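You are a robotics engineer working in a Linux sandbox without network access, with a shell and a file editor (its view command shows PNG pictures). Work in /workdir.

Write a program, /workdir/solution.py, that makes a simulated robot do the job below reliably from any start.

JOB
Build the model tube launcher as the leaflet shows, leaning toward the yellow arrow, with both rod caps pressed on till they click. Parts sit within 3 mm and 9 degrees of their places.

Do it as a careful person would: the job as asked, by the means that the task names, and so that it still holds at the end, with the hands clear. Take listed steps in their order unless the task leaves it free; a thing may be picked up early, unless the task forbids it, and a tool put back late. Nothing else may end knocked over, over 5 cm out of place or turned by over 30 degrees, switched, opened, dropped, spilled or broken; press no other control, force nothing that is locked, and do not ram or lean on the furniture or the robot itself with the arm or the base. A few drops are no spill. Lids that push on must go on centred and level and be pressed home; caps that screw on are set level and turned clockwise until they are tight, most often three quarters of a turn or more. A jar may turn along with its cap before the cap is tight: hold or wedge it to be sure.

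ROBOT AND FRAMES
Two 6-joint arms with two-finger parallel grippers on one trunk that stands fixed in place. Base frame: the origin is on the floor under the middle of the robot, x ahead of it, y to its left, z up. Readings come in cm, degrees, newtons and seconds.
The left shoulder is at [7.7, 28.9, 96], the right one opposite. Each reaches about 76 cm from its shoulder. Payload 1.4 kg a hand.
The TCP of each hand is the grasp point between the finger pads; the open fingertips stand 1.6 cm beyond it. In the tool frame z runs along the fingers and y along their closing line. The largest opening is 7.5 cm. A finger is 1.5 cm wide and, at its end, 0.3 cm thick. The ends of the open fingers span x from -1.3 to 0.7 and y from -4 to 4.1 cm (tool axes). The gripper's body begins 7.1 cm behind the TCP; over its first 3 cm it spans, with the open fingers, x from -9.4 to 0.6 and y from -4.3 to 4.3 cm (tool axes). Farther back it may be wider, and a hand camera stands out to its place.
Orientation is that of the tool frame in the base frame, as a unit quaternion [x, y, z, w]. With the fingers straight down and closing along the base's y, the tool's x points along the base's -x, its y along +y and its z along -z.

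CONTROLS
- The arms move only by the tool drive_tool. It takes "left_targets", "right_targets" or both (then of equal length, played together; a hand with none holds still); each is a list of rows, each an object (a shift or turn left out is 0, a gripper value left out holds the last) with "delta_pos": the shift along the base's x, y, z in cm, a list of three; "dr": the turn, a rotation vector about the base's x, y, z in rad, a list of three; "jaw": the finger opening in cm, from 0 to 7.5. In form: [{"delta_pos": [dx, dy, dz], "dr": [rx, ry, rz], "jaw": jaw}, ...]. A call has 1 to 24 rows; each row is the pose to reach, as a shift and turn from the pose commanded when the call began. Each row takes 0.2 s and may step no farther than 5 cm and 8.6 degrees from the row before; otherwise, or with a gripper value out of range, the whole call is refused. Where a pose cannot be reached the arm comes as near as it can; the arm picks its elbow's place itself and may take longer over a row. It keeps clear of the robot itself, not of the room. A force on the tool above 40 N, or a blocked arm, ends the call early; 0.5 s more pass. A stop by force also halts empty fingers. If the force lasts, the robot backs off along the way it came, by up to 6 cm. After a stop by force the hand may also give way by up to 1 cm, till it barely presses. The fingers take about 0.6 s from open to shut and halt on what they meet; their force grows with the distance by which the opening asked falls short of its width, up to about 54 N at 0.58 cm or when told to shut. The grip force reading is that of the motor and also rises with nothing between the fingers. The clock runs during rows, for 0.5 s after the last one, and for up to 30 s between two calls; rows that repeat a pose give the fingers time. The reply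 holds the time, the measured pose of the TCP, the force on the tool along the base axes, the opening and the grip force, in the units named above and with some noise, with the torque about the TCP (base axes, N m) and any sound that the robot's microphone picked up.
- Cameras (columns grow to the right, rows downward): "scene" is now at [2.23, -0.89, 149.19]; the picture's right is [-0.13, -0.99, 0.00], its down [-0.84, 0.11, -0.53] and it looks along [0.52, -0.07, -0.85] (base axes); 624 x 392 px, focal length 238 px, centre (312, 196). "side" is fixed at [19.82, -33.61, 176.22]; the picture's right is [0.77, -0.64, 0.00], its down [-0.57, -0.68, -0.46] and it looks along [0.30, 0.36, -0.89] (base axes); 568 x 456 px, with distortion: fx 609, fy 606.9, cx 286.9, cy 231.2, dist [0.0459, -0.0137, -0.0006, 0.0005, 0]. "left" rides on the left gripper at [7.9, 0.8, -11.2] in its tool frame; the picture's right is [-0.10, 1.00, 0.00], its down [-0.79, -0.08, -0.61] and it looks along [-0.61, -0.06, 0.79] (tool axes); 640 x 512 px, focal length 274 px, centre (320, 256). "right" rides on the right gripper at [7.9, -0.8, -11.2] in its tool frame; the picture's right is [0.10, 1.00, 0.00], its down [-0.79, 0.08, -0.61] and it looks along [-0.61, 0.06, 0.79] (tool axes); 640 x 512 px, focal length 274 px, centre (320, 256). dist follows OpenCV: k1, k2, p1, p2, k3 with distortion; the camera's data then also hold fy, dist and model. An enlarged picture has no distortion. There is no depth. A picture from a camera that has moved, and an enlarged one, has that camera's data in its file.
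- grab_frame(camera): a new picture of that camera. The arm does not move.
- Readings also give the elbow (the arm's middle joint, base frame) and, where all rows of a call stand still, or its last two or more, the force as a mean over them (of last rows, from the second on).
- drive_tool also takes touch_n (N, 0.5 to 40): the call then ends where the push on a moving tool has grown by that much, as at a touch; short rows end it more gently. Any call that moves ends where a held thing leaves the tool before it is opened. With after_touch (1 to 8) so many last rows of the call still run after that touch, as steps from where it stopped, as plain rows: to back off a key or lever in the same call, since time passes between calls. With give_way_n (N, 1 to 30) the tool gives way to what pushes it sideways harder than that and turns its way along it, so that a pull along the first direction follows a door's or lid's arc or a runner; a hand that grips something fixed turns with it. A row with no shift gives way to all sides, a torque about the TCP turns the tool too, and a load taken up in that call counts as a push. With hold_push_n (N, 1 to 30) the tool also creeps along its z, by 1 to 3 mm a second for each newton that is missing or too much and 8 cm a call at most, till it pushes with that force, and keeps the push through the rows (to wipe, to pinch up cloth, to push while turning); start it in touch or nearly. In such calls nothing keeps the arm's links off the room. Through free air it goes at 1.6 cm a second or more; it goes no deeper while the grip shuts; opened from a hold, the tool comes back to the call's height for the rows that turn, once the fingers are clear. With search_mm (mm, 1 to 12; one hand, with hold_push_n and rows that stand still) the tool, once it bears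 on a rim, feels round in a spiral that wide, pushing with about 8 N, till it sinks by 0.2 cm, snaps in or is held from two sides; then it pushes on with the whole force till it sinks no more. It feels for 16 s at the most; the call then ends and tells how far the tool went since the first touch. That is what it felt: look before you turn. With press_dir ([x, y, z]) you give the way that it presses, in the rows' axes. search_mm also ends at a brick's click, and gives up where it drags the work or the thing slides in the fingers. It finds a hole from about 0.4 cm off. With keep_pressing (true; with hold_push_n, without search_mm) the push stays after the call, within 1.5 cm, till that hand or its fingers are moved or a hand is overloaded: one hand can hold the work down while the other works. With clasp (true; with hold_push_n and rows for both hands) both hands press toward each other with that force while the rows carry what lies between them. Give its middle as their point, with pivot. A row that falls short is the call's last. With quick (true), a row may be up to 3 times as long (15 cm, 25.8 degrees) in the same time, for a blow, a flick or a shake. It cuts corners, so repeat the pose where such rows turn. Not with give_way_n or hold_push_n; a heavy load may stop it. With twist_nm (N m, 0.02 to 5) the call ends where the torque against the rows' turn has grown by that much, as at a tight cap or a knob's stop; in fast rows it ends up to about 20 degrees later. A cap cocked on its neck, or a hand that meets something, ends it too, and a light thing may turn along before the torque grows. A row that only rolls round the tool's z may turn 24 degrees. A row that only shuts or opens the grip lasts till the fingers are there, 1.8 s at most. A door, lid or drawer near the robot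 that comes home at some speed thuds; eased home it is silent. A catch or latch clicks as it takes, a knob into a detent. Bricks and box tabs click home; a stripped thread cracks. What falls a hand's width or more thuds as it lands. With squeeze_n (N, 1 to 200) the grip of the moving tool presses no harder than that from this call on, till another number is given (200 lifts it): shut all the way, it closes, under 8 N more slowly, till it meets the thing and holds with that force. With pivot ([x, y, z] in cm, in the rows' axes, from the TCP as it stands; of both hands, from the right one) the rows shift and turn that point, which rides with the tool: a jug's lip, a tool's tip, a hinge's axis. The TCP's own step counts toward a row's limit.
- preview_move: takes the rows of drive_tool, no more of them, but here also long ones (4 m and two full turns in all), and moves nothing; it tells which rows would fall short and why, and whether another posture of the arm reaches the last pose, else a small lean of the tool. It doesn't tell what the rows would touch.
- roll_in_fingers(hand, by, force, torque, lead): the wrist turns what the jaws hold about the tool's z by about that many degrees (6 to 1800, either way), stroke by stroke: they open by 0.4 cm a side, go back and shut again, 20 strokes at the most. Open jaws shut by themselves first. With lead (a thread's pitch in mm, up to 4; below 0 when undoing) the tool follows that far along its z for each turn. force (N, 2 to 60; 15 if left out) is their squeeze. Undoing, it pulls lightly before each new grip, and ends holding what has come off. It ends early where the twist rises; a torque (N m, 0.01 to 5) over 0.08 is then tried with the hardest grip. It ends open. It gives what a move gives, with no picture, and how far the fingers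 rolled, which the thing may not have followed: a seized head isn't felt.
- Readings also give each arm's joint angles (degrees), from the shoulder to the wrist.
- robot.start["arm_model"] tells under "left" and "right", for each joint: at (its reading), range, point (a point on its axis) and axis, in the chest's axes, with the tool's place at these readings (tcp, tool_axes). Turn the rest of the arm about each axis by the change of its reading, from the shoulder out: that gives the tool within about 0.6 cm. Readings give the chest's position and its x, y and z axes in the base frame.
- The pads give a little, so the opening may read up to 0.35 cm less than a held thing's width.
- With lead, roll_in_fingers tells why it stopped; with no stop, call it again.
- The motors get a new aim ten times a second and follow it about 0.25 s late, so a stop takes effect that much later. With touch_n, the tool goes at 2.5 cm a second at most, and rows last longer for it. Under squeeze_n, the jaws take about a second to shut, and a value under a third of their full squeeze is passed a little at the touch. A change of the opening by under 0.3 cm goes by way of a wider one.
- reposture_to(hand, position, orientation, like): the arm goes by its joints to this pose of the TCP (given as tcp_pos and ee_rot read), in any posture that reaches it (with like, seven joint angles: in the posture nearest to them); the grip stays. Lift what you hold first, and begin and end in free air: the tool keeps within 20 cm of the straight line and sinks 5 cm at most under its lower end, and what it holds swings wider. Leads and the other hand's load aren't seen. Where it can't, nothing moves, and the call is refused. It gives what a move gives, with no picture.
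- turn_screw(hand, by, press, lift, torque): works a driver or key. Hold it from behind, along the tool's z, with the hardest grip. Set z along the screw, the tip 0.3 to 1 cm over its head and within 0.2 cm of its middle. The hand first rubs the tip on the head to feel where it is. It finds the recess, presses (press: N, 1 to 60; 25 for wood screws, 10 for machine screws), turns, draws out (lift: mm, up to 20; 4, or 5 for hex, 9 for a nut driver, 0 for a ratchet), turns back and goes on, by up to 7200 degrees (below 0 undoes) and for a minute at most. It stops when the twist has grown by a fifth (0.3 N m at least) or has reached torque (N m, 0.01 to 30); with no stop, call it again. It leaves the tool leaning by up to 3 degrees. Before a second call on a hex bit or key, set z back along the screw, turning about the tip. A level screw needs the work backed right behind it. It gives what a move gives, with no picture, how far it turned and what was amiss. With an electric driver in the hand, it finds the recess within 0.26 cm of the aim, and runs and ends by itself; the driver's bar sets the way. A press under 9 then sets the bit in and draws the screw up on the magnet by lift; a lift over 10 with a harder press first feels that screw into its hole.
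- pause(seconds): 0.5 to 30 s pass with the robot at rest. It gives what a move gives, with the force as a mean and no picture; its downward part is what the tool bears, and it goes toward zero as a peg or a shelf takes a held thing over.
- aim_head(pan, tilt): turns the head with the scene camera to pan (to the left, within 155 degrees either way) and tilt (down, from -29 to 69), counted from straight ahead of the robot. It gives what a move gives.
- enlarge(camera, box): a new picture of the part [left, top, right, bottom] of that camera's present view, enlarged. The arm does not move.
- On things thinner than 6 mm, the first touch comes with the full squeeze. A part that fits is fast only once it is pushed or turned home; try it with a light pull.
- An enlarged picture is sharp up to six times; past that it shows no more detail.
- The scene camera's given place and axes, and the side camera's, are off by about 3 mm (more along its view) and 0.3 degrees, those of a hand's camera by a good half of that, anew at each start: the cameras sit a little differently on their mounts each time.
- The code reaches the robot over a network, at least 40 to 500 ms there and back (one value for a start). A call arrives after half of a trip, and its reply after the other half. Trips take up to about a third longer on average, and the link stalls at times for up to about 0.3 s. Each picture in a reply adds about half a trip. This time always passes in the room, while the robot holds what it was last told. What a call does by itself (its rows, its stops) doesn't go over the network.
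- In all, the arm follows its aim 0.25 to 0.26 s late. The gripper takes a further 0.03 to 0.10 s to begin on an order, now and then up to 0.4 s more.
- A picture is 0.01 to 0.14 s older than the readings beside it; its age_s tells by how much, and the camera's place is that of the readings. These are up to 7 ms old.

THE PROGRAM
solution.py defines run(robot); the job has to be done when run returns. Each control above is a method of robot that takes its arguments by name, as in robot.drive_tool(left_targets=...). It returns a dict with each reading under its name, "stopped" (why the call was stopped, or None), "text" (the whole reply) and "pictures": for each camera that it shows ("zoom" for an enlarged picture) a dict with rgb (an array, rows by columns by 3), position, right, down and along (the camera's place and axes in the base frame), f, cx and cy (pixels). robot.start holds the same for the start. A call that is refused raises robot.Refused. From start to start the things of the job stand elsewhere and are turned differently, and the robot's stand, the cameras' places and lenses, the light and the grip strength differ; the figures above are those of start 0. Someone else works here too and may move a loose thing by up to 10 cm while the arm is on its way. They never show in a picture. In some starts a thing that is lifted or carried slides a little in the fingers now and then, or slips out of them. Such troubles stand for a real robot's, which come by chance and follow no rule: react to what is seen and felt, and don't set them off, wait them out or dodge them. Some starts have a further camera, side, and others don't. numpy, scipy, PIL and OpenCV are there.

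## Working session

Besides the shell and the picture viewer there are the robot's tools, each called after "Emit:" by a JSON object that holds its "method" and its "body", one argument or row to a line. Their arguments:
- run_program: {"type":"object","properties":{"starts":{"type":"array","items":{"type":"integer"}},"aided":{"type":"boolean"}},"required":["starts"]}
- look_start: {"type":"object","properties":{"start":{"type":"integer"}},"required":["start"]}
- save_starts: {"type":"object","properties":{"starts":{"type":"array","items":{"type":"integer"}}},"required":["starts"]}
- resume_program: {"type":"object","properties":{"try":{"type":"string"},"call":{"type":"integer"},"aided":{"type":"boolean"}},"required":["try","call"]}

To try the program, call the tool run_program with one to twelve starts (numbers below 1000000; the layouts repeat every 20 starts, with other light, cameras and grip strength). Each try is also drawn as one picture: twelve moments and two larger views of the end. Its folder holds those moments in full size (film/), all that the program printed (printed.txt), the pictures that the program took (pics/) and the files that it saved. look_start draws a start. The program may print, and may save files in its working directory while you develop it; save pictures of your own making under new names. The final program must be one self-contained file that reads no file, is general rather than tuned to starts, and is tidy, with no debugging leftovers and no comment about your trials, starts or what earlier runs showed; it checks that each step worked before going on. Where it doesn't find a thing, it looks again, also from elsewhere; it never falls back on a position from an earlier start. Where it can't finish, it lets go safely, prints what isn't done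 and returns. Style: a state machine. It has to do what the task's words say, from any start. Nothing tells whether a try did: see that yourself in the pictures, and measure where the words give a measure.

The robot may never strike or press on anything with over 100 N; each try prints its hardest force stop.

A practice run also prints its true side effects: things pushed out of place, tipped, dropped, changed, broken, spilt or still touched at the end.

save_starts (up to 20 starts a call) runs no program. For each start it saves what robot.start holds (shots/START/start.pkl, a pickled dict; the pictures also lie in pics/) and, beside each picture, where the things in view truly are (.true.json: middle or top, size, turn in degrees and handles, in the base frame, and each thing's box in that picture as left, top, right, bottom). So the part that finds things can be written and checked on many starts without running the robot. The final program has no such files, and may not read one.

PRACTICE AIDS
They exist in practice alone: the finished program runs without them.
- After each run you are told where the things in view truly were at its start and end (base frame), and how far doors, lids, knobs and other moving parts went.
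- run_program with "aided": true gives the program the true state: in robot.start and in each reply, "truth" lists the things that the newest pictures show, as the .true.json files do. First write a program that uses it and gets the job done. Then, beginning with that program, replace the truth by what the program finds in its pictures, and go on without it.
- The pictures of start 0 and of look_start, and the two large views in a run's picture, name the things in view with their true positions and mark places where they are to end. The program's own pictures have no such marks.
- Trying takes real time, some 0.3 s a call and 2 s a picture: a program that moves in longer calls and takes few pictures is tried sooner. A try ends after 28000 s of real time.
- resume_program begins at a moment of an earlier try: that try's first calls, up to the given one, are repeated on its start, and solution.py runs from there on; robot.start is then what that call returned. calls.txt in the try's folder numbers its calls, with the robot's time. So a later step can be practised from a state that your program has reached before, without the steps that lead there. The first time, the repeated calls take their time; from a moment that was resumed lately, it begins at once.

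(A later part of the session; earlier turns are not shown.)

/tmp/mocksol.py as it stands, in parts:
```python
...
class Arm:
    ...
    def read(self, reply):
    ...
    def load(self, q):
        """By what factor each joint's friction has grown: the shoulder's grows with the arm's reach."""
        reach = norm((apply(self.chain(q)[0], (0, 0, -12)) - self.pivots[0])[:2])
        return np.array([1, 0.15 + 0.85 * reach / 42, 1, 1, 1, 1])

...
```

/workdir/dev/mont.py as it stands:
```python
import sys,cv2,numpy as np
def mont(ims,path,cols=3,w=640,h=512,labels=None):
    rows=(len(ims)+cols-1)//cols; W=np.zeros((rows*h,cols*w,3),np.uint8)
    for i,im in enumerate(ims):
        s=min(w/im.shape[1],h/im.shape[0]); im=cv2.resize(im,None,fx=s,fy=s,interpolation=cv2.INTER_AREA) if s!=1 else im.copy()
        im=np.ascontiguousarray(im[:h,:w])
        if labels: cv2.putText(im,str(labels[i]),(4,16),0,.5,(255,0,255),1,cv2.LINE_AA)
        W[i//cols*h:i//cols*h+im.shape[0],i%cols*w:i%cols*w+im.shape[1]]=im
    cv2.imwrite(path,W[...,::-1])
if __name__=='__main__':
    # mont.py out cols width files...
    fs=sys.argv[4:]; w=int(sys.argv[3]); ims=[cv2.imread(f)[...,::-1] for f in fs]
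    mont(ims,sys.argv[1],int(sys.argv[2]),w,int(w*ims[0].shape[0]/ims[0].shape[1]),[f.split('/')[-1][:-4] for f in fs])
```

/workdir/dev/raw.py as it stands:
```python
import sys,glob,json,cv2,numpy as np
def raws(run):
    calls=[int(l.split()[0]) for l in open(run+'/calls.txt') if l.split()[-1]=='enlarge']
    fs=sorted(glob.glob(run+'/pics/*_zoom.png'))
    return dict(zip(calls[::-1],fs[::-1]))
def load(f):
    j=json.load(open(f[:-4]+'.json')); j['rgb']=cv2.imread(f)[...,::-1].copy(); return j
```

View /workdir/pics/m0.png

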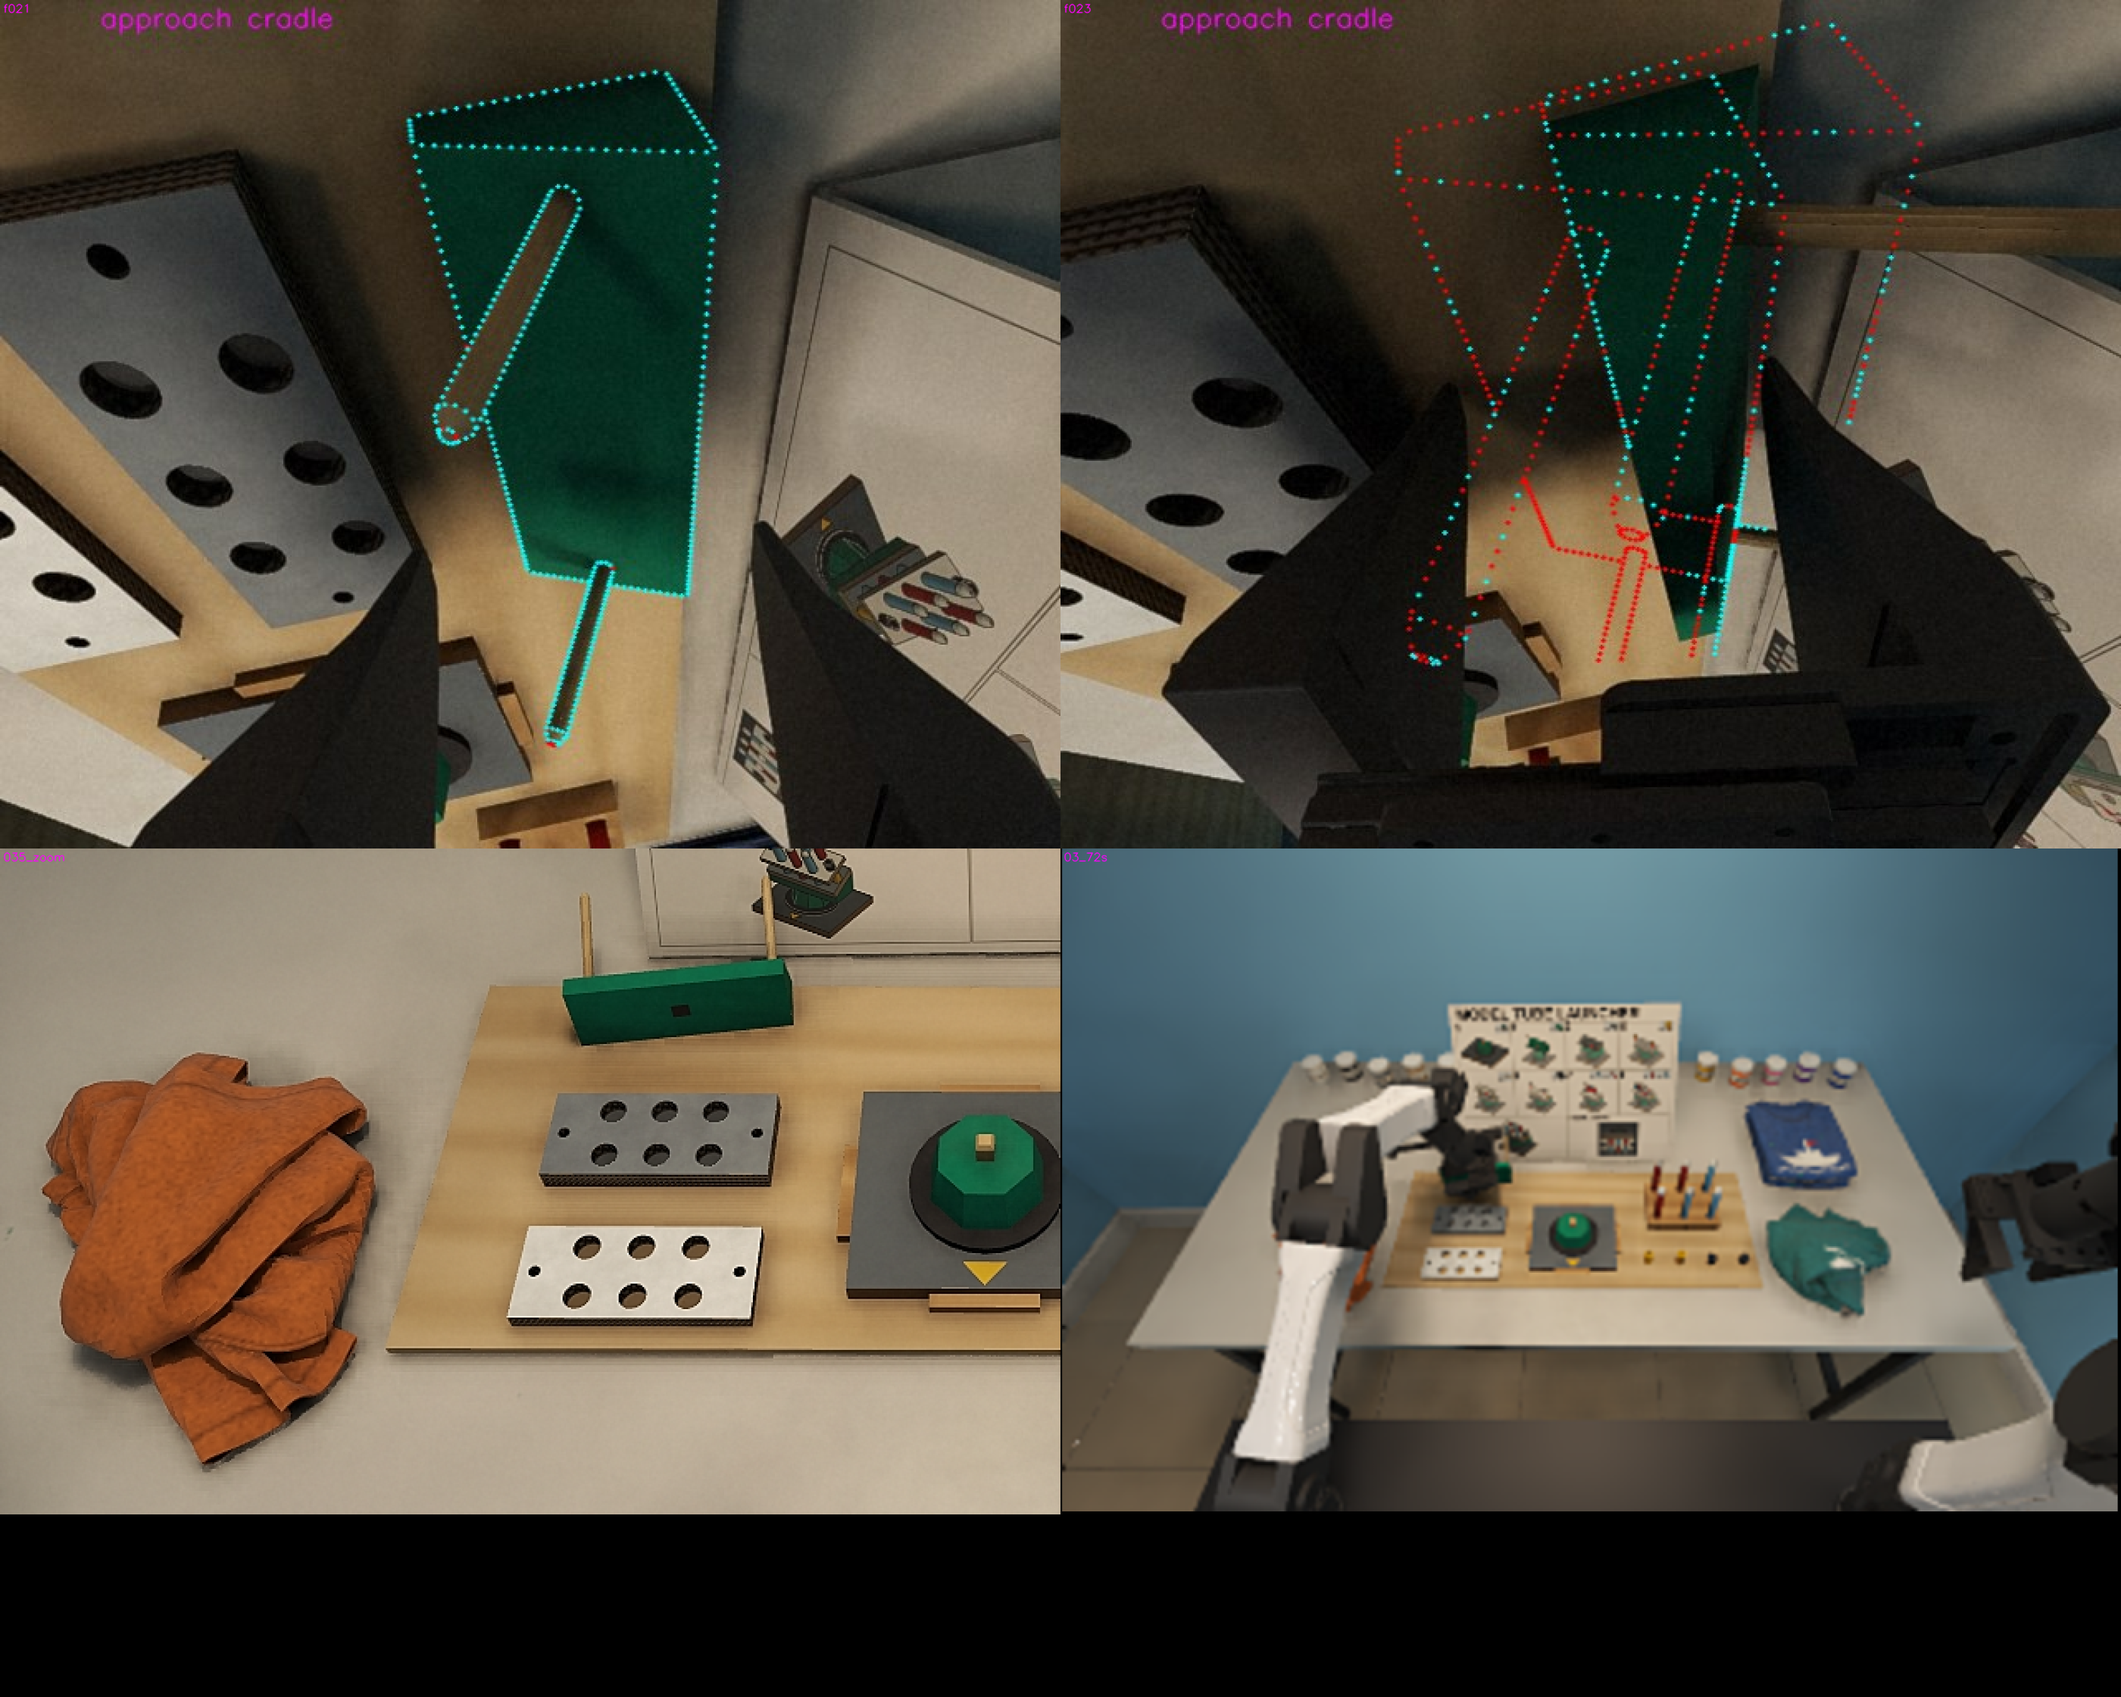

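```bash
cd /workdir; ls runs/033_start53/film runs/032_start53/film; cat dev/exp_lag.py; cat dev/t_way.py | head -50; grep -n "CRADLE\b" dev/p2_models.py | head; sed -n 1,94p dev/p2_models.py
```

```text
runs/032_start53/film:
00_0s.png
01_13s.png
02_29s.png
03_67s.png
04_82s.png
05_92s.png
06_108s.png
07_132s.png
08_152s.png
09_189s.png
10_212s.png
11_233s.png

runs/033_start53/film:
00_201s.png
01_201s.png
02_201s.png
03_215s.png
04_215s.png
05_215s.png
06_215s.png
07_215s.png
08_215s.png
09_219s.png
10_219s.png
11_219s.png
import pickle
np.set_printoptions(precision=1, suppress=True, linewidth=170)
def run(robot):
    run='/workdir/runs/029_start53'
    S=pickle.load(open(run+'/state065.pkl','rb')); L={l['call']:l for l in pickle.load(open(run+'/log.pkl','rb'))}
    F={f['call']:f for f in pickle.load(open(run+'/fits.pkl','rb')) if not f.get('stack')}
    class R:
        start=S['start']; Refused=robot.Refused
        def drive_tool(s,**k):
            r=robot.drive_tool(**k); s.r=r; return r
    rb=R(); a=Arm(rb,'left'); vars(a).update(S['arms'][0]); a.read(robot.start); a.order=L[74]['order']; held=a.eye@F[77]['seen']
    def show(tag,r):
        a.read(r); t=[t['centre'] for t in r.get('truth',[]) if 'breech' in t['name']]
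        p=apply(a.tool@held,(0,0,.7)); print(tag,r['clock'],a.motor,p,'err',np.array(t[0])-p if t else None)
    def go(tag,*g,**k):
        a.move(*g,free=False,**k); show(tag,rb.r); show('   ',robot.pause(seconds=0.5))
    show('start',robot.start)
    PLAN(a,go,show)
def PLAN(a,go,show):
    up=shift(z=13)@a.tool; far=a.actual(np.array([22.7,31.6,78.1,48.7,86.2,-64.9]))[0]; far=shift(z=3)@far
    go('up',up,pace=3.5); go('across',far,pace=3.5); go('back',shift(x=-2)@up,pace=3.5); go('across',far,pace=3.5)
    go('side',shift(-15,20,0)@far,pace=3.5); go('ret',far,pace=3.5)
def PLAN(a,go,show):
    up=shift(z=13)@a.tool; end=shift(z=5)@a.actual(np.array([40.4,24,90.8,36.8,95.5,-49.8]))[0]
    play=a.play
    def cut(tag,n,*g,pace=3.5):
        a.play=lambda orders,jaw=None: play(orders[:n]); go(tag,*g,pace=pace); a.play=play; show('   ',a.robot.pause(seconds=0.5))
    a.robot.pause=ROBOT[0].pause
    cut('up+across',17,up,end)
    go('back',up,pace=3.5); cut('across',9,end)
    go('back',up,pace=3.5); cut('across4',4,end)
    go('side',shift(-8,25,0)@end,pace=3.5); cut('ret',7,end)
    go('back',shift(-5,0,3)@up,pace=3.5); cut('across',7,end)
ROBOT=[]; _run=run
def run(robot): ROBOT.append(robot); _run(robot)
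from lib import *
run='/workdir/runs/029_start53'
S=pickle.load(open(run+'/state065.pkl','rb')); L={l['call']:l for l in pickle.load(open(run+'/log.pkl','rb'))}
class R: start=S['start']; Refused=Exception
j=Job(R); j.mount,j.launcher,j.rack=S['mount'],S['launcher'],S['rack']
for a,d in zip(j.arms,S['arms']): vars(a).update(d)
kinds = {k.name: k for k in globals().copy().values() if isinstance(k, Kind)}
j.loose = {kinds[k]: v for k, v in S['loose'].items()}
j.built, j.todo = j.todo[:S['built']], j.todo[S['built']:]; j.stack=assembled(j.built)
j.take_arm=lambda a: setattr(j,'arm',a)
j.choose(); a=j.arm; print(a.side,fmt(j.hold),fmt(j.grip),fmt(inv(j.step.seat)@j.seat), j.launcher[:3,3], j.clear_height(), a.offset, a.origin)
j.held=inv(j.hold); a.q=L[74]['q']; a.motor=L[74]['motor']; a.order=L[74]['order']
def play(orders,jaw=None):
    for o in orders:
        t=a.actual(o-a.centre)[0]; p=apply(t@j.held,j.step.kind.shape.point); print(o,t[:3,3],'low',p[p[:,2].argmin()])
    raise SystemExit
a.play=play
print(apply(j.launcher@SLOPE,[(0,5.6,6.2),(0,-5.6,6.2)]))
j.carry()
# ---------------------------------------------------------------- the kit and the hand

DOWN = pose(np.diag([-1.0, 1.0, -1.0]))
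SLOPE = shift(z=2.366) @ spin(Y, -25)
PINCH = shift(-0.25, 0, 1.0)
PEG_FOOT, PEG_TOP = 4.5, 5.9
ROD_Y, ROD_LENGTH = 5.6, 6.2
BREECH, SPACER, GUIDE, CAP, TUBE = 1.4, 2.6, 1.0, 1.7, 10.4
STACK = BREECH + SPACER + GUIDE
TUBE_FOOT, BOARD = 0.3, 0.8
RACK_HOLES = [(x, y) for x in (-3, 3) for y in (-4.8, 0, 4.8)]
ARROW = [(-6.3, 0, 1.22), (-4.9, -1.2, 1.22), (-4.9, 1.2, 1.22)]


def mount_shape():
    shape = Shape().block(square(6.5, 7.5, 0), square(6.5, 7.5, 1.2), 0.4)
    shape.lathe([(4.39, 1.2), (4.39, 1.8)], [0, 1], count=56)
    shape.block(ring(3.4, 1.8, 8), ring(2.8, PEG_FOOT, 8))
    shape.block(square(0.5, 0.5, PEG_FOOT), square(0.5, 0.5, 5.6), 0.15)
    shape.block(square(0.5, 0.5, 5.6), square(0.35, 0.35, PEG_TOP), 0.15)
    for i in range(3):
        shape.line(ARROW[i - 1], ARROW[i], Z, Z, 0.2)
    return shape


def cradle_shape():
    foot = square(2.5, 6.5, 0)
    top = [(x, y, SLOPE[2, 3] + x * SLOPE[2, 0] / SLOPE[0, 0]) for x, y, _ in foot]
    rods = Shape()
    for y in (-ROD_Y, ROD_Y):
        rods.lathe([(0.3, 0), (0.3, ROD_LENGTH - 0.3), (0.135, ROD_LENGTH)], [0, 1, 2], y, 12)
    return Shape().block(foot, top).add(rods, SLOPE)


def plate_shape(height):
    shape = Shape().block(square(2.8, 6.5, 0), square(2.8, 6.5, height))
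    for y in (-3, 0, 3):
        shape.circle(-1.5, y, height, 0.75, count=20).circle(1.5, y, height, 0.75, count=20)
    return shape.circle(0, -ROD_Y, height, 0.35, count=12).circle(0, ROD_Y, height, 0.35, count=12)


def spacer_shape():
    return Shape().lathe([(0.75, 0), (0.75, SPACER)], [0, 1], count=36).circle(0, 0, SPACER, 0.35)


def cap_shape():
    return Shape().lathe([(0.8, 0), (0.8, 1.5), (0.6, CAP)], [0, 1, 2], count=36)


def tube_shape(width=1.4, rims=(0, 4)):
    profile = [(0.46, 0), (width / 2, 0.3), (width / 2, 9.2), (0.385 * width, 9.9), (0.155, TUBE)]
    return Shape().lathe(profile, rims, count=36).circle(0, 0, 9.18, 0.7, (1, 0), (1, 0), 36)


def rack_shape():
    shape = Shape().block(square(4.7, 6.5, 0), square(4.7, 6.5, 2.2), 0.4)
    for x, y in RACK_HOLES:
        shape.circle(x, y, 2.2, 0.78)
    return shape


def finger_cuts(opening, side):
    """Outlines of a finger in the tool's frame, from its tip back."""
    inner = side * (opening / 2 + 0.1)
    return [np.array([(back, inner, z), (front, inner, z), (front, inner + side * thick, z),
                      (back, inner + side * thick, z)])
            for z, back, front, thick in ((1.6, -1.09, 0.55, 0.2), (-1.16, -2.99, 0.6, 0.65),
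                                          (-4.5, -5.15, 0.64, 2.0), (-6.5, -6.45, 0.66, 2.4))]


def hand_shape(opening):
    """The fingers and the gripper's body in the tool's frame."""
    shape = Shape().solid(np.array(square(5, 5.5, -6.3) + square(5, 5.5, -10)) - 4.4 * X)
    for side in (-1, 1):
        cuts = finger_cuts(opening, side)
        for a, b in zip(cuts, cuts[1:]):
            shape.solid(np.vstack([a, b]))
        for a, b in zip(cuts[:2], cuts[1:3]):
            shape.line(a[0], b[0], -X, -side * Y, 0.15).line(a[2], b[2], X, X, 0.15)
        shape.line(cuts[0][1], cuts[0][2], X, X, 0.05)
    return shape


def hand_points(opening):
    """Points on the fingers and under the gripper's body and camera, to test for room."""
    points = [[(x, y, -7.1) for x in np.linspace(-9.4, 0.6, 8) for y in np.linspace(-4.3, 4.3, 7)],
              [(x, y, -9.5) for x in (4, 6, 8, 10) for y in (-2.2, 0, 2.2)]]
    for side in (-1, 1):
        cuts = finger_cuts(opening, side)
        for a, b in zip(cuts, cuts[1:]):
            edges = np.linspace(a, b, 4)
            points.append(np.linspace(edges[:, [0, 3]], edges[:, [1, 2]], 4).reshape(-1, 3))
    return np.vstack(points)
```

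```bash
cd /workdir; cat > dev/t_cr2.py <<'E'
import pickle, glob, re, numpy as np, os
np.set_printoptions(precision=2, suppress=True, linewidth=200, sign=' ', floatmode='fixed')
for d in sorted(glob.glob('runs/0[123]*')):
    if d < 'runs/018' or not os.path.exists(d+'/log.txt'): continue
    t = open(d+'/log.txt').read().split('\n')
    i = [k for k,l in enumerate(t) if 'choose cradle' in l]
    if not i: continue
    ls = t[i[0]+1:i[0]+3]
    if not all(' see ' in l for l in ls): continue
    L = {e['call']:e for e in pickle.load(open(d+'/log.pkl','rb'))}
    out = d[5:].ljust(12)
    for l in ls:
        c = int(l.split()[0][1:]); e = L.get(c-1)
        if e is None: continue
        out += ' | ' + ' '.join(x.rjust(5) for x in l.split()[2:5]) + ' ' + l.split('(')[1][:4] + ' q %d %d d %.1f %.1f %.1f' % (e['motor'][1], e['motor'][2], *(e['order']-e['motor'])[1:4])
    print(out)
E
python3 dev/t_cr2.py
```

```text
018_start17  | -13.9   6.2 -44.4 0.97 q 59 51 d 1.7 0.3 -1.4 |  -3.2   2.2  -8.1 0.98 q 62 55 d 1.3 1.7 -2.0
018_start18  | -23.5   9.9 -49.0 0.97 q 58 52 d 1.9 0.8 -1.3 |  -4.3   2.7  -7.6 0.99 q 61 57 d 1.5 1.2 -1.6
018_start20  | -17.8   7.4 -46.6 0.97 q 58 53 d 2.0 -0.0 -1.0 |  -4.5   2.1  -9.8 0.98 q 61 56 d 1.6 1.4 -2.1
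018_start21  |  -9.8   2.7 -48.3 0.96 q 59 51 d 1.8 1.1 -1.8 |  -3.8   2.5 -11.3 0.98 q 65 49 d 1.8 1.3 -1.8
018_start22  | -12.1   6.0 -43.9 0.97 q 60 50 d 1.8 0.4 -1.1 |  -2.6   1.7  -8.4 0.98 q 63 53 d 1.7 0.8 -1.3
018_start23  | -11.3   5.1 -48.2 0.95 q 58 53 d 2.4 -0.5 -0.5 |  -2.4  -0.6  -8.2 0.96 q 62 54 d 1.8 0.6 -1.7
018_start24  | -10.9   7.0 -47.0 0.97 q 61 49 d 2.1 -0.0 -0.7 |  -4.1   2.7  -9.1 0.97 q 65 50 d 1.7 1.1 -1.5
018_start25  | -21.2   8.3 -45.5 0.97 q 57 54 d 2.2 0.0 -1.1 |  -5.0   1.7  -9.6 0.99 q 60 59 d 1.8 0.8 -1.5
018_start26  |  -5.8   2.0 -46.2 0.97 q 61 48 d 2.3 -0.0 -0.5 |  -2.1   0.8  -9.7 0.96 q 67 45 d 1.9 1.0 -1.4
019_start27  | -18.8   8.6 -44.9 0.96 q 58 53 d 2.0 0.7 -1.0 |  -5.6   2.3  -9.3 0.98 q 60 58 d 2.1 0.3 -0.9
019_start28  | -15.4   8.5 -46.4 0.96 q 59 50 d 2.0 0.1 -0.9 |  -2.6   3.5  -9.8 0.98 q 62 55 d 2.0 0.5 -0.9
019_start29  | -16.2   6.2 -42.8 0.96 q 62 47 d 2.3 -0.9 -0.3 |  -2.6   3.6  -8.9 0.98 q 64 51 d 1.5 1.2 -1.4
019_start30  | -12.3  -8.9 -38.7 0.96 q 62 46 d 1.5 -1.4 -1.0 |  -3.4   2.8 -12.4 0.97 q 65 47 d 1.7 1.0 -1.5
019_start31  | -14.7   6.5 -44.6 0.97 q 59 52 d 2.0 -0.1 -0.9 |  -2.0  -0.2  -7.1 0.98 q 62 54 d 1.4 0.9 -1.7
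019_start32  | -16.1   7.0 -46.9 0.97 q 58 53 d 1.8 0.7 -1.3 |  -3.2   2.8 -10.3 0.98 q 61 56 d 1.8 1.1 -1.5
019_start33  | -15.4   5.8 -47.0 0.97 q 63 43 d 2.9 -1.1 -0.1 |  -3.6   4.9 -11.8 0.97 q 67 44 d 1.8 1.0 -1.3
019_start34  | -14.9   2.3 -40.7 0.96 q 63 46 d 1.3 0.4 -1.9 |  -5.2   4.5 -11.5 0.98 q 64 51 d 2.3 0.2 -0.8
019_start35  | -16.6   7.9 -50.7 0.97 q 65 38 d 2.0 -0.9 -1.2 |  -1.2   2.6  -9.5 0.97 q 70 40 d 2.0 0.4 -1.1
019_start36  | -17.3   5.6 -47.4 0.96 q 57 55 d 2.7 -1.1 -0.2 |  -3.3   1.4  -7.7 0.97 q 61 57 d 1.5 1.0 -1.5
019_start37  | -15.7   8.5 -46.0 0.97 q 59 52 d 1.9 0.6 -1.2 |  -2.5   1.0  -8.4 0.98 q 62 56 d 1.5 1.2 -1.8
019_start39  | -18.8   0.1 -44.7 0.93 q 63 43 d 1.7 0.3 -1.0 |  -5.6   3.2 -11.4 0.97 q 65 47 d 1.9 1.0 -1.5
020_start27  | -19.0   9.0 -45.2 0.97 q 58 53 d 2.0 0.6 -1.0 |  -4.7   2.7  -9.8 0.98 q 60 58 d 2.2 0.3 -0.9
020_start29  | -16.8   6.5 -43.3 0.95 q 62 47 d 2.5 -1.2 -0.2 |  -2.0   2.5  -6.6 0.97 q 64 51 d 1.2 1.3 -1.5
020_start32  | -16.2   7.2 -47.1 0.98 q 58 54 d 2.0 0.2 -0.8 |  -2.6   1.9  -8.7 0.99 q 61 56 d 1.7 1.0 -1.4
020_start33  | -16.9   7.0 -50.5 0.96 q 63 43 d 3.0 -0.9 -0.5 |  -2.9   3.0 -10.1 0.98 q 68 44 d 1.6 1.5 -1.8
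020_start37  | -15.5   8.3 -45.5 0.97 q 59 52 d 1.9 0.3 -0.9 |  -2.5   2.4  -8.8 0.98 q 62 55 d 1.4 1.6 -2.0
022_start27  | -18.6   8.4 -45.2 0.97 q 58 53 d 2.2 0.1 -0.7 |  -4.8   1.8  -8.2 0.98 q 61 57 d 1.7 0.8 -1.5
022_start29  | -16.1   4.6 -41.8 0.95 q 61 48 d 2.8 -2.0 0.4 |  -0.8   3.8  -8.2 0.97 q 64 51 d 0.9 1.9 -2.0
022_start37  | -15.3   8.5 -46.4 0.97 q 59 52 d 1.9 0.5 -1.2 |  -3.1   2.0  -9.0 0.98 q 61 56 d 1.8 0.8 -1.4
025_start38  | -10.9  -6.2 -30.4 0.97 q 75 23 d -0.5 0.5 -1.3 |  -2.2   2.6  -2.6 0.98 q 75 29 d 2.8 -5.6 2.1
025_start40  | -15.2   1.0 -46.9 0.97 q 71 27 d 2.4 -2.9 0.1 |   4.0  -7.4   1.9 0.99 q 75 31 d 1.5 -1.5 -2.0
025_start41  | -19.5   9.7 -47.9 0.96 q 72 25 d 1.7 -1.0 -0.4 |  -6.0   3.5 -11.6 0.98 q 71 36 d 2.0 0.9 -1.6
025_start42  | -16.5   5.2 -47.8 0.96 q 71 27 d 3.2 -3.3 0.5 |  -0.9  -2.7  -5.9 0.98 q 73 33 d 1.6 0.3 -1.4
025_start43  | -16.7   3.7 -43.7 0.93 q 74 22 d 0.5 1.4 -2.4 |  -5.4   1.6 -11.9 0.94 q 72 35 d 1.9 1.3 -1.7
025_start44  | -15.9   6.7 -51.9 0.95 q 72 25 d 2.9 -1.8 -0.1 |   0.5  -1.7  -4.8 0.95 q 76 29 d 2.3 -1.1 -0.5
025_start45  | -16.1  -0.9 -41.7 0.96 q 73 25 d 1.7 -1.4 0.2 |  -3.3  -2.2  -6.3 0.98 q 78 23 d -0.2 3.8 -3.4
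025_start47  | -18.0   3.2 -42.2 0.96 q 72 26 d 2.5 -2.8 1.0 |  -4.2  -4.1  -5.0 0.98 q 73 33 d 1.3 0.7 -2.2
025_start48  | -16.6   1.7 -43.0 0.98 q 74 21 d -0.0 2.3 -2.5 |  -4.6   1.1  -9.3 0.99 q 73 32 d 2.6 -0.9 -0.2
028_start40  | -18.1   3.7 -52.3 0.95 q 67 33 d 2.6 -2.1 -0.5 |  -1.6  -1.5  -7.0 0.99 q 71 37 d 2.4 -1.0 -0.4
028_start41  | -18.5   9.3 -47.9 0.96 q 69 32 d 1.5 -0.4 -1.5 |  -5.4   1.8 -10.2 0.99 q 68 42 d 2.2 0.5 -1.4
028_start42  | -16.7   6.3 -46.7 0.96 q 67 35 d 1.9 -1.7 -1.0 |  -2.5   0.8  -6.9 0.99 q 68 43 d 1.7 0.4 -1.1
028_start43  | -21.0  11.5 -54.1 0.92 q 69 29 d 1.2 1.4 -2.3 |  -3.7   2.0 -10.3 0.95 q 70 38 d 1.1 2.6 -2.8
029_start49  | -16.9   4.4 -47.5 0.95 q 68 33 d 1.5 -0.9 -1.6 |  -0.6  -4.5  -3.6 0.96 q 69 43 d 2.0 -1.0 -0.7
029_start50  | -17.7  -3.1 -46.8 0.96 q 68 33 d 1.3 -0.9 -1.3 |   0.1  -5.0   2.3 0.96 q 73 34 d 0.3 1.2 -1.6
029_start51  | -13.9  -0.4 -42.2 0.94 q 67 37 d 2.1 -1.4 -0.5 |  -2.1  -0.7  -7.5 0.95 q 69 42 d 2.0 0.1 -1.1
029_start52  | -20.4   5.5 -50.9 0.96 q 68 32 d 2.0 -1.2 -1.0 |  -4.7   1.7  -9.6 0.96 q 70 39 d 1.9 0.9 -1.4
029_start53  | -18.1   0.9 -50.1 0.96 q 68 33 d 3.0 -3.3 -0.4 |  -3.2   0.7  -6.7 0.99 q 73 34 d 2.4 -0.9 -0.5
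029_start54  | -20.1   7.1 -47.6 0.96 q 66 37 d 2.4 -0.0 -1.0 |  -4.6   1.8  -8.8 0.99 q 68 43 d 1.6 1.2 -1.7
034_start49  | -17.2   0.7 -46.6 0.95 q 68 34 d 1.9 -2.0 0.9 |  -2.7  -0.1  -5.2 0.96 q 69 42 d 1.6 0.3 -1.0
034_start51  | -15.8  -0.7 -47.9 0.96 q 66 37 d 2.6 -3.0 1.3 |  -2.2  -0.7  -8.9 0.95 q 68 43 d 2.6 -0.9 -0.4
034_start53  | -16.3  -8.9 -50.8 0.96 q 68 33 d 2.7 -2.6 -0.4 |   0.1  -4.8  -0.6 0.97 q 74 34 d 2.0 -1.6 -0.9
034_start55  | -17.0   1.8 -53.9 0.96 q 67 35 d 2.7 -1.9 1.1 |   0.9   1.5  -0.3 0.32 q 72 37 d 2.2 -2.0 1.7
034_start56  | -17.3  -2.1 -47.5 0.97 q 66 37 d 3.5 -5.0 2.7 |  -3.3  -0.1  -7.5 0.98 q 68 42 d 2.6 -1.2 -0.1
```

```bash
cd /workdir; grep -n -A16 "def ways" runs/022_start27/solution.py; grep -n -A6 "def reaches" runs/022_start27/solution.py; grep -n "^CRADLE\b" -A2 runs/022_start27/solution.py; grep -n "def grip" -A6 runs/022_start27/solution.py; grep -n "EASY_ELBOW\|STRAIGHTEST" runs/022_start27/solution.py | head; echo ------; sed -n 1,75p dev/p5_find.py
```

```text
1144:    def ways(self):
1145-        """Arms, grips, the holds that come of them and seats, the simplest first.
1146-
1147-        A grip that leans to the side to stay in reach tips the part level with the pads as they shut.
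1148-        """
1149-        kind = self.step.kind
1150-        arms = self.arms if self.part[1, 3] > self.mount[1, 3] else self.arms[::-1]
1151-        seats = [self.step.seat @ spin(Z, yaw) for yaw in range(0, 360, kind.symmetry or 90)]
1152-        seats.sort(key=lambda seat: abs(heading(inv(self.part) @ self.launcher @ seat)) * (not kind.round))
1153-        holds = sorted(kind.grips, key=lambda hold: (self.part @ hold)[1, 0])
1154-        edge = inv(self.part) @ shift(*self.part[:3, 3]) @ shift(x=-kind.width / 2)
1155-        yaws = (0, 30, -30, 60, -60, 90, -90) if kind.round else (0,)
1156-        for seat, arm, yaw, lean, hold in product(seats, arms, yaws, (0, 5, 10, 15), holds):
1157-            yield arm, spin(Z, yaw) @ edge @ spin(Y, -lean) @ inv(edge) @ hold, hold, seat
1158-
1159-    def crowding(self, tool, opening):
1160-        """How many points of the hand would meet other things on the way straight down to this pose."""
559:    def reaches(self, goal, margin=5):
560-        """Whether the arm gets there with no joint near its limit."""
561-        q = self.solve(goal, np.array([0, 35, 80, 45, 90, 0.0]))
562-        return np.all((q > self.low + margin) & (q < self.high - margin))
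563-
564-    @property
565-    def tool(self):
746:CRADLE = Kind('cradle', cradle_shape(), 'green', apply(SLOPE, square(1.8, 4, 0) + square(1, 2, 0)),
747-              [grip(yaw, 20, 1.0) for yaw in (-90, 90)], 5.0)
748-BREECH_PLATE = plate_kind('breech plate', BREECH, 'grey')
729:def grip(yaw, lean, height):
730-    """Fingers from above, leaning toward their camera, that pinch a part's axis at this height."""
731-    return shift(z=height) @ spin(Z, yaw) @ spin(Y, -lean) @ DOWN @ inv(PINCH)
732-
733-
734-def plate_kind(name, height, colour):
735-    marks = [(x, y, height) for x in (-2, 0, 2) for y in (-4.6, -1.5, 1.5, 4.6)]
499:    STRAIGHTEST_ELBOW = 35
507:        self.low[2] = self.STRAIGHTEST_ELBOW
------
# ---------------------------------------------------------------- finding things on the table

class Kind:
    """A sort of part: its model, its colour and points that show it, and how it is gripped.

    Grips are poses of the tool in the part's frame; width is what the fingers then span.
    """

    def __init__(self, name, shape, colour, marks, grips=(), width=0.0, symmetry=360, lying_shape=None):
        self.name, self.shape, self.colour, self.marks = name, shape, colour, np.array(marks, float)
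        self.grips, self.width, self.symmetry, self.lying_shape = grips, width, symmetry, lying_shape or shape
        self.round, self.jaw = symmetry == 0, min(width + 2.0, 7.5)
        self.size = np.ptp(shape.point[:, :2], axis=0).min()
        self.height = shape.point[:, 2].max()
        self.top = self.height if self.round else shape.point[np.abs(shape.point[:, 1]) < 3, 2].max()

    def shape_at(self, place):
        return self.lying_shape if lies(place) else self.shape


def grip(yaw, lean, height):
    """Fingers from above, leaning toward their camera, that pinch a part's axis at this height."""
    return shift(z=height) @ spin(Z, yaw) @ spin(Y, -lean) @ DOWN @ inv(PINCH)


def lying(kind, tilt=0):
    """A round part on its side, with its top toward +x and its own -x up."""
    return shift(z=kind.width / 2) @ spin(Y, 90 + tilt) @ shift(z=-kind.height / 2)


def lies(place):
    return place[2, 2] < 0.5


def side_grip(kind, lean=57, flip=0):
    """A grip on a lying part, at this angle to its axis, with the fingertips just clear of the table."""
    tips = 0.6 * np.sin(np.radians(lean)) + 0.84 * abs(np.cos(np.radians(lean)))
    pinch = shift(kind.width / 2 - tips - 0.1, 0, (kind.grips[0] @ PINCH)[2, 3])
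    return pinch @ spin(X, flip) @ grip(0, lean, 0)


def plate_kind(name, height, colour):
    marks = [(x, y, height) for x in (-2, 0, 2) for y in (-4.6, -1.5, 1.5, 4.6)]
    return Kind(name, plate_shape(height), colour, marks, [grip(yaw, 15, 0.95) for yaw in (-90, 90)], 5.6, 180)


def tube_kind(colour):
    """A tube has flats; lying on one, it looks thinner."""
    return Kind(colour + ' tube', tube_shape(), colour, [(0, 0, z) for z in (6.5, 7.0, 7.5, 8.0)],
                [grip(0, 30, 8.0)], 1.4, 0, tube_shape(1.32))


MOUNT = Kind('mount', mount_shape(), 'green', ring(2.0, PEG_FOOT, 8))
RACK = Kind('rack', rack_shape(), 'wood', square(4.2, 2.4, 2.2), symmetry=180)
CRADLE = Kind('cradle', cradle_shape(), 'green', apply(SLOPE, square(1.8, 4, 0) + square(1, 2, 0)),
              [grip(yaw, 20, 1.0) for yaw in (-90, 90)], 5.0)
BREECH_PLATE = plate_kind('breech plate', BREECH, 'grey')
GUIDE_PLATE = plate_kind('guide plate', GUIDE, 'white')
SPACERS = Kind('spacer', spacer_shape(), 'yellow', [(0, 0, z) for z in (0.6, 0.9, 1.2)],
               [grip(0, 25, 1.7)], 1.5, 0)
CAPS = Kind('rod cap', cap_shape(), 'black', np.vstack([ring(0.4, 0.4, 4), ring(0.4, 1.4, 4)]),
            [grip(0, 25, 1.15)], 1.6, 0)
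TUBES = RED_TUBE, BLUE_TUBE = tube_kind('red'), tube_kind('blue')


def painted(picture, rgb, colour):
    """Which of these colours of the picture count as the named one."""
    r, g, b = np.moveaxis(rgb, -1, 0)
    level = (r + g + b) / np.percentile(picture.smooth[::8, ::8].sum(2), 65)
    neutral = (r < 1.35 * b) & (b < 1.45 * r)
    return {'green': (g > 1.6 * r + 5) & (g > b),
            'yellow': (b < 0.42 * g) & (g > 0.62 * r) & (level > 0.15),
            'red': r > 2.5 * g + 10,
            'blue': (g > 1.18 * r) & (g < 2.3 * r) & (b > 0.95 * g) & (b < 1.55 * g),
            'wood': (r > 1.3 * b) & (r > g) & (g > 1.1 * b),
```

```bash
cd /workdir; cat dev/exp_lean.py; cat dev/t_lean2.py; ls dev/old; cat dev/lib.py
```

```text
_YAWS = iter([90, 60, 0, 90, 60, 30] * 3)
def _ways(self):
    kind = self.step.kind; hold = grip(0, 57, 8.0); yaw = next(_YAWS); print('seat yaw', yaw)
    for y in (0, 30, -30): yield self.arms[1], spin(Z, y) @ hold, hold, self.step.seat @ spin(Z, yaw)
Job.ways = _ways
from lib import *
import types
for run in sorted(glob.glob('/workdir/runs/025_start*')):
    st=sorted(glob.glob(run+'/state*.pkl')); S=pickle.load(open(st[0],'rb'))
    if not S['loose']['cradle']: S=pickle.load(open(st[1],'rb'))
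    rb=types.SimpleNamespace(start=S['start']); a=Arm(rb,'left'); vars(a).update(S['arms'][0]); part=S['loose']['cradle'][0]
    a.low=a.low.copy(); a.low[2]=0
    kind=CRADLE; hold=sorted(kind.grips,key=lambda h:(part@h)[1,0])[1]
    edge = inv(part) @ shift(*part[:3, 3]) @ shift(x=-kind.width / 2)
    out=[]
    for lean in (2,3,4,5,6,7,8,10):
        g=edge @ spin(Y, -lean) @ inv(edge) @ hold
        out.append(round(a.solve(part@g,np.array([0, 35, 80, 45, 90, 0.0]))[2]))
    L=pickle.load(open(run+'/log.pkl','rb')); el=[round(e['motor'][2]) for e in L if e['state'] in('approach cradle','close cradle')]
    print(run[-11:],part[:3,3],out,el, 'ins',sum(e['state']=='insert cradle' for e in L))
print(S['start']['arm_model']['left']['range'], a.pivots, a.home[:3,3])
dbg.py
p1_geom.py
p2_models.py
p3_fit.py
p3_fit_b.py
p4_arm.py
p4_arm_b.py
p5_find.py
p6_job.py
p6_job_b.py
p6_job_c.py
photo1.py
play.py
play2.py
v18
v19
v25
import sys,pickle,glob,json,os
src=''.join(open('/workdir/dev/'+f+'.py').read() for f in('p1_geom','p2_models','p3_fit','p4_arm','p5_find','p6_job'))
exec(src)
from raw import raws,load
from mont import mont
np.set_printoptions(precision=2,suppress=True,linewidth=170)
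def draw(pic,items,up=1,box=None):
    im=np.ascontiguousarray(np.clip(pic.rgb,0,255).astype(np.uint8))
    if up!=1: im=cv2.resize(im,None,fx=up,fy=up,interpolation=cv2.INTER_CUBIC)
    for shape,seen,bl in items:
        _,px,n=pic.edges(shape,seen,bl)
        if len(px):
            o,c=pic.edge_offsets(px,n,2)
            for (u,v),oo in zip((px+.5)*up-.5,o): cv2.circle(im,(int(round(u*16)),int(round(v*16))),16,(0,255,255) if abs(oo)<.9 else (255,255,0) if up>1 else (255,0,0),-1,cv2.LINE_AA,4)
    if box is not None:
        u,v,r=[int(a*up) for a in box]; im=im[max(v-r,0):v+r,max(u-r,0):u+r]
    return im
def stack(n,skip=()):
    s=Shape().add(CRADLE.shape)
    for i,st in enumerate(leaflet()[:n]):
        if i and i not in skip: s.add(st.kind.shape,st.seat)
    return s
def fmt(d): return '%s r %s'%(np.round(d[:3,3]*10,1),np.round(np.degrees(turn_vector(d)),1))
from scipy.spatial import cKDTree
def joint(FN,p,pics,seen,blocks=None,fixed=(),reaches=(6,4,3,2,2,2),prior=(3000,3000,3000,10,10,10)):
    names=list(p); sh=FN(p); blocks=blocks or [()]*len(pics); seen0=list(seen); tot=np.zeros(6*len(pics))
    for reach in reaches:
        A=[];b=[];W=[]
        var=[]
        for nm in names: q=dict(p); q[nm]+=1e-4; var.append(FN(q))
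        for j,pic in enumerate(pics):
            pts,px,n=pic.edges(sh,seen[j],blocks[j]); o,c=pic.edge_offsets(px,n,reach)
            pull=np.column_stack([n,-(n*pts[:,:2]).sum(1)/pts[:,2]])*pic.f/pts[:,2:]; pl=pull@seen[j][:3,:3]
            J=np.zeros((len(pts),len(names)+6*len(pics))); J[:,len(names)+6*j:][:,:6]=np.hstack([np.cross(apply(inv(seen[j]),pts),pl),pl])
            for a,nm in enumerate(names):
                p2=pic.edges(var[a],seen[j],blocks[j])[0]; d,ix=cKDTree(p2).query(pts)
                J[:,a]=np.where(d<1e-3,((p2[ix]-pts)*pull).sum(1)/1e-4,0)
            A.append(J);b.append(o);W.append(np.minimum(c/.08,1))
        A=np.vstack(A);b=np.concatenate(b);W=np.concatenate(W); x=np.zeros(A.shape[1])
        rg=np.array([30 if nm not in fixed else 1e8 for nm in names]+list(prior)*len(pics),float)
        for wd in np.array([1,.6,.4,.3])*reach:
            w=W/(1+((b-A@x)/wd)**2)**2; x=np.linalg.solve(A.T@(A*w[:,None])+np.diag(rg),A.T@(w*b)-rg*np.r_[np.zeros(len(names)),tot])
        tot+=x[len(names):]
        for a,nm in enumerate(names): p[nm]+=x[a]
        for j in range(len(pics)): s=x[len(names)+6*j:][:6]; seen[j]=seen[j]@pose(turn(s[:3]),s[3:])
        sh=FN(p)
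    print({n:round(float(v),3) for n,v in p.items()},'inl %.2f'%np.mean(abs(b-A@x)<.9)); return sh
```

```bash
cd /workdir; cat dev/t_lean.py | head -30; head -24 runs/019_start38/log.txt | cut -c1-170; for r in 018_start19 ; do head -20 runs/$r/log.txt | cut -c1-170; done; ls runs | grep -E "^02[0-7]" | tr '\n' ' '
```

```text
from lib import *
import types
for s in (27,28,29,30,31,32,33,34,35,36,37,39):
    S=pickle.load(open(f'/workdir/runs/019_start{s}/state018.pkl','rb'))
    rb=types.SimpleNamespace(start=S['start']); a=Arm(rb,'left'); vars(a).update(S['arms'][0]); part=S['loose']['cradle'][0]
    a.low=a.low.copy(); a.low[2]=0
    kind=CRADLE; hold=sorted(kind.grips,key=lambda h:(part@h)[1,0])[1]
    edge = inv(part) @ shift(*part[:3, 3]) @ shift(x=-kind.width / 2)
    out=[]
    for lean in (4,5,6,7,8,10):
        g=edge @ spin(Y, -lean) @ inv(edge) @ hold
        out.append([round(a.solve(part@shift(z=z)@g,np.array([0, 35, 80, 45, 90, 0.0]))[2]) for z in (0,4)])
    print(s,part[:3,3],round(heading(part)),a.pivots[0],out)
#0 find_mount 
#6 calibrate 
  #16 calibrate  (0.91/505 -5.5 -20 10.8 r -4.4 -1.7 -2.3) (0.91/505 1.1 4.7 2.3 r 0.3 -0.5 0.5) 
#16 survey 
   loose {'spacer': [[44.3, -10.3, 74.8, 0], [44.3, -15.8, 74.8, 0]], 'cradle': [[60.7, 21.7, 74.9, 0]], 'breech plate': [[52.1, 21.7, 74.9, 0]], 'guide plate': [[43.4, 2
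#18 choose cradle t=48 
  #21 see -14.4 7.0 -42.4 r 0.2 0.6 0.1  (0.57/211 -1.2 11.5 -4.7 r 2.1 -0.6 -0.2)
Trouble: the cradle is not where it was
#21 recover cradle t=68 open 7.00
#21 survey 
   loose {'spacer': [[44.3, -10.3, 74.8, 0], [44.3, -15.8, 74.8, 0]], 'cradle': [[60.7, 21.7, 74.9, 0]], 'breech plate': [[52.1, 21.7, 74.9, 0]], 'guide plate': [[43.4, 2
#25 choose cradle t=76 
  #28 see -15.8 8.8 -44.0 r -0.4 0.5 0.2  (0.51/186 -1.2 13.4 -3.4 r 2.5 -0.5 -0.4)
Trouble: the cradle is not where it was
#28 recover cradle t=94 open 7.00
#28 survey 
   loose {'spacer': [[44.3, -10.3, 74.8, 0], [44.3, -15.8, 74.8, 0]], 'cradle': [[60.7, 21.7, 74.9, 0]], 'breech plate': [[52.1, 21.7, 74.9, 0]], 'guide plate': [[43.4, 2
#32 choose cradle t=103 
  #35 see -14.4 9.3 -43.1 r 0 0.5 0.0  (0.54/200 -1.2 13.6 -3.3 r 2.7 -0.6 -0.4)
Trouble: the cradle is not where it was
020_start27 020_start29 020_start32 020_start33 020_start37 021_start37 022_start27 022_start29 022_start37 023_start37 024_start37 025_start38 025_start40 025_start41 025_start42 025_start43 025_start44 025_start45 025_start46 025_start47 025_start48 026_start40 026_start41 026_start42 026_start43 027_start45 head: cannot open 'runs/019_start38/log.txt' for reading: No such file or directory
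```

```bash
cd /workdir; cat > dev/t_cr3.py <<'E'
import pickle, glob, re, numpy as np, os
for d in sorted(glob.glob('runs/0[123]*')):
    if d < 'runs/018' or not os.path.exists(d+'/log.txt'): continue
    t = open(d+'/log.txt').read().split('\n')
    i = [k for k,l in enumerate(t) if 'choose cradle' in l]
    j = [k for k,l in enumerate(t) if 'choose breech' in l]
    if not i or not j: continue
    seg = t[i[-1]:j[0]]
    obs = [l for l in seg if ' obs ' in l]
    car = [l for l in seg if 'carry' in l]
    if not obs: continue
    print(d[5:].ljust(12), len(i), car[0].split()[-1], len(obs), obs[0].split('(')[1][:48])
E
python3 dev/t_cr3.py
```

```text
018_start17  1 4.95 4 0.97/286 -0.4 0.4 -7.3 r -0.3 1.4 -1.4) 
018_start18  1 4.96 7 0.96/282 -0.5 0 -5.6 r -0.1 1.6 -1.0) 
018_start20  1 4.95 4 0.98/289 0.2 0.1 -6.7 r -0.4 -1.0 -1.2) 
018_start21  1 4.98 4 0.94/279 -0.9 0.5 -7.9 r -0.2 2.4 -0.6) 
018_start22  1 4.99 5 0.97/286 -0.8 -0.5 -7.8 r -0.2 2.3 -1.3) 
018_start23  1 4.95 4 0.95/280 -0.5 -0.2 -8.1 r -0.2 1.5 -0.6) 
018_start24  1 4.96 6 0.95/282 -0.6 -0.1 -8.2 r -0.2 1.4 -0.5) 
018_start25  1 4.96 6 0.96/283 -0.7 0.6 -7.2 r 0.0 2.1 -1.0) 
018_start26  1 4.97 4 0.97/285 -1.0 -1.1 -7.6 r -0.1 2.6 -1.3) 
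019_start27  1 4.96 5 0.95/278 -0.7 0.3 -7.7 r -0.1 2.1 -0.8) 
019_start28  1 4.96 4 0.98/288 0.1 0.3 -6.6 r -0.2 -0.7 -0.9) 
019_start29  1 5.00 4 0.96/289 -1.0 -0.6 -7.9 r 0 2.8 -1.0) 
019_start30  1 5.04 5 0.94/272 -1.0 -1.3 -1.5 r -0.3 3.5 -0.8) 
019_start31  1 4.98 4 0.95/281 -0.7 -0.7 -7.6 r -0.3 1.8 -1.1) 
019_start32  1 4.96 6 0.99/291 -0.6 -0.5 -8.0 r -0.2 1.3 -1.3) 
019_start33  1 4.95 5 0.94/284 -0.6 -0.4 -8.3 r 0.4 1.8 -1.2) 
019_start34  1 5.04 5 0.97/287 -1.5 0.8 -6.8 r -0.4 4.2 -1.4) 
019_start35  1 4.99 6 0.95/283 -0.9 -1.1 -7.1 r -0.1 2.2 -1.2) 
019_start36  1 4.96 5 0.95/280 -0.8 0.7 -7.9 r -0.1 2.1 -0.7) 
019_start37  1 4.98 4 0.96/285 -1.0 0.1 -8.9 r 0.0 2.4 -1.2) 
019_start39  1 5.00 7 0.98/278 -0.7 -0.7 -1.4 r -0.4 2.8 -0.8) 
020_start27  1 4.92 4 0.96/283 -0.2 0.7 -8.2 r -0.1 0.6 -0.9) 
020_start29  1 4.97 4 0.96/287 -0.8 -0.1 -7.8 r -0.2 2.1 -0.6) 
020_start32  1 4.96 4 0.97/287 -0.6 -0.5 -8.0 r -0.2 1.4 -1.4) 
020_start33  1 4.98 4 0.93/281 -0.7 -0.2 -8.0 r 0.1 2.2 -1.4) 
020_start37  1 4.98 4 0.96/285 -1.0 -0.4 -7.6 r 0.0 2.6 -1.1) 
022_start27  1 4.96 5 0.96/282 0.2 0.2 -6.3 r 0 -0.4 -0.9) 
022_start29  2 5.00 10 0.95/286 -1.3 -2.9 -8.9 r -0.3 3.1 -1.3) 
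022_start37  1 4.98 4 0.94/282 -1.0 0.2 -9.1 r 0.1 2.3 -1.2) 
025_start38  1 5.02 15 0.97/286 -1.3 0.2 -8.4 r 0.2 3.7 -0.8) 
025_start40  1 4.97 9 0.97/263 -0.3 -0.8 1.4 r -0.1 1.4 -0.7) 
025_start41  1 5.07 5 0.95/276 -1.3 -1.2 -3.8 r -0.4 4.0 -0.8) 
025_start42  1 5.05 4 0.95/272 -1.1 1.8 -1.1 r 0.3 3.7 -0.9) 
025_start43  1 5.01 4 0.96/279 0 0.1 -6.4 r -0.1 -0.6 0.1) 
025_start44  1 4.97 5 0.94/272 -0.6 -0.8 -4.5 r -0.1 2.1 -1.0) 
025_start45  1 5.00 7 0.96/277 -0.7 -0.1 -1.9 r -0.4 2.6 0.0) 
025_start46  2 5.00 9 0.98/289 -0.8 0.1 -5.2 r 0.2 2.3 -1.0) 
025_start47  1 4.99 4 0.98/276 -0.8 -0.8 0.5 r 0 2.7 -0.8) 
025_start48  1 5.02 11 0.96/276 -0.8 2.2 -1.6 r 0.2 3.3 -1.0) 
028_start40  1 5.04 4 0.97/263 -0.9 -0.6 -0.5 r -0.1 3.4 -0.3) 
028_start41  1 5.02 4 0.94/275 -1.0 -1.0 -4.4 r -0.2 2.9 -1.1) 
028_start42  1 5.02 4 0.97/283 -0.9 -0.2 -3.7 r -0.4 2.6 -1.0) 
028_start43  1 5.01 6 0.93/272 -1.0 -0.1 -7.2 r -0.1 2.8 -0.4) 
029_start49  1 4.95 7 0.93/271 -0.1 -1.3 -1.0 r -0.2 0.7 -1.1) 
029_start51  1 5.02 5 0.96/277 -0.7 -0.5 -2.9 r -0.3 2.7 -1.1) 
029_start53  2 4.98 4 0.93/267 -0.4 -1.6 -0.7 r -1.5 1.3 -1.8) 
029_start54  1 4.99 4 0.95/273 -0.6 -0.1 -2.2 r -0.2 2.1 -1.5) 
034_start49  1 5.02 4 0.91/268 -0.8 0.6 -4.3 r 0.3 2.8 -1.0) 
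034_start51  1 4.99 8 0.96/283 -0.7 0.9 -4.4 r 0.1 2.6 -1.3) 
034_start53  3 5.00 4 0.93/265 -0.8 -1.3 -0.7 r -0.9 2.8 -0.6) 
034_start56  2 5.05 6 0.94/265 -0.7 3.9 0.1 r -0.6 3.2 -1.5) 
```

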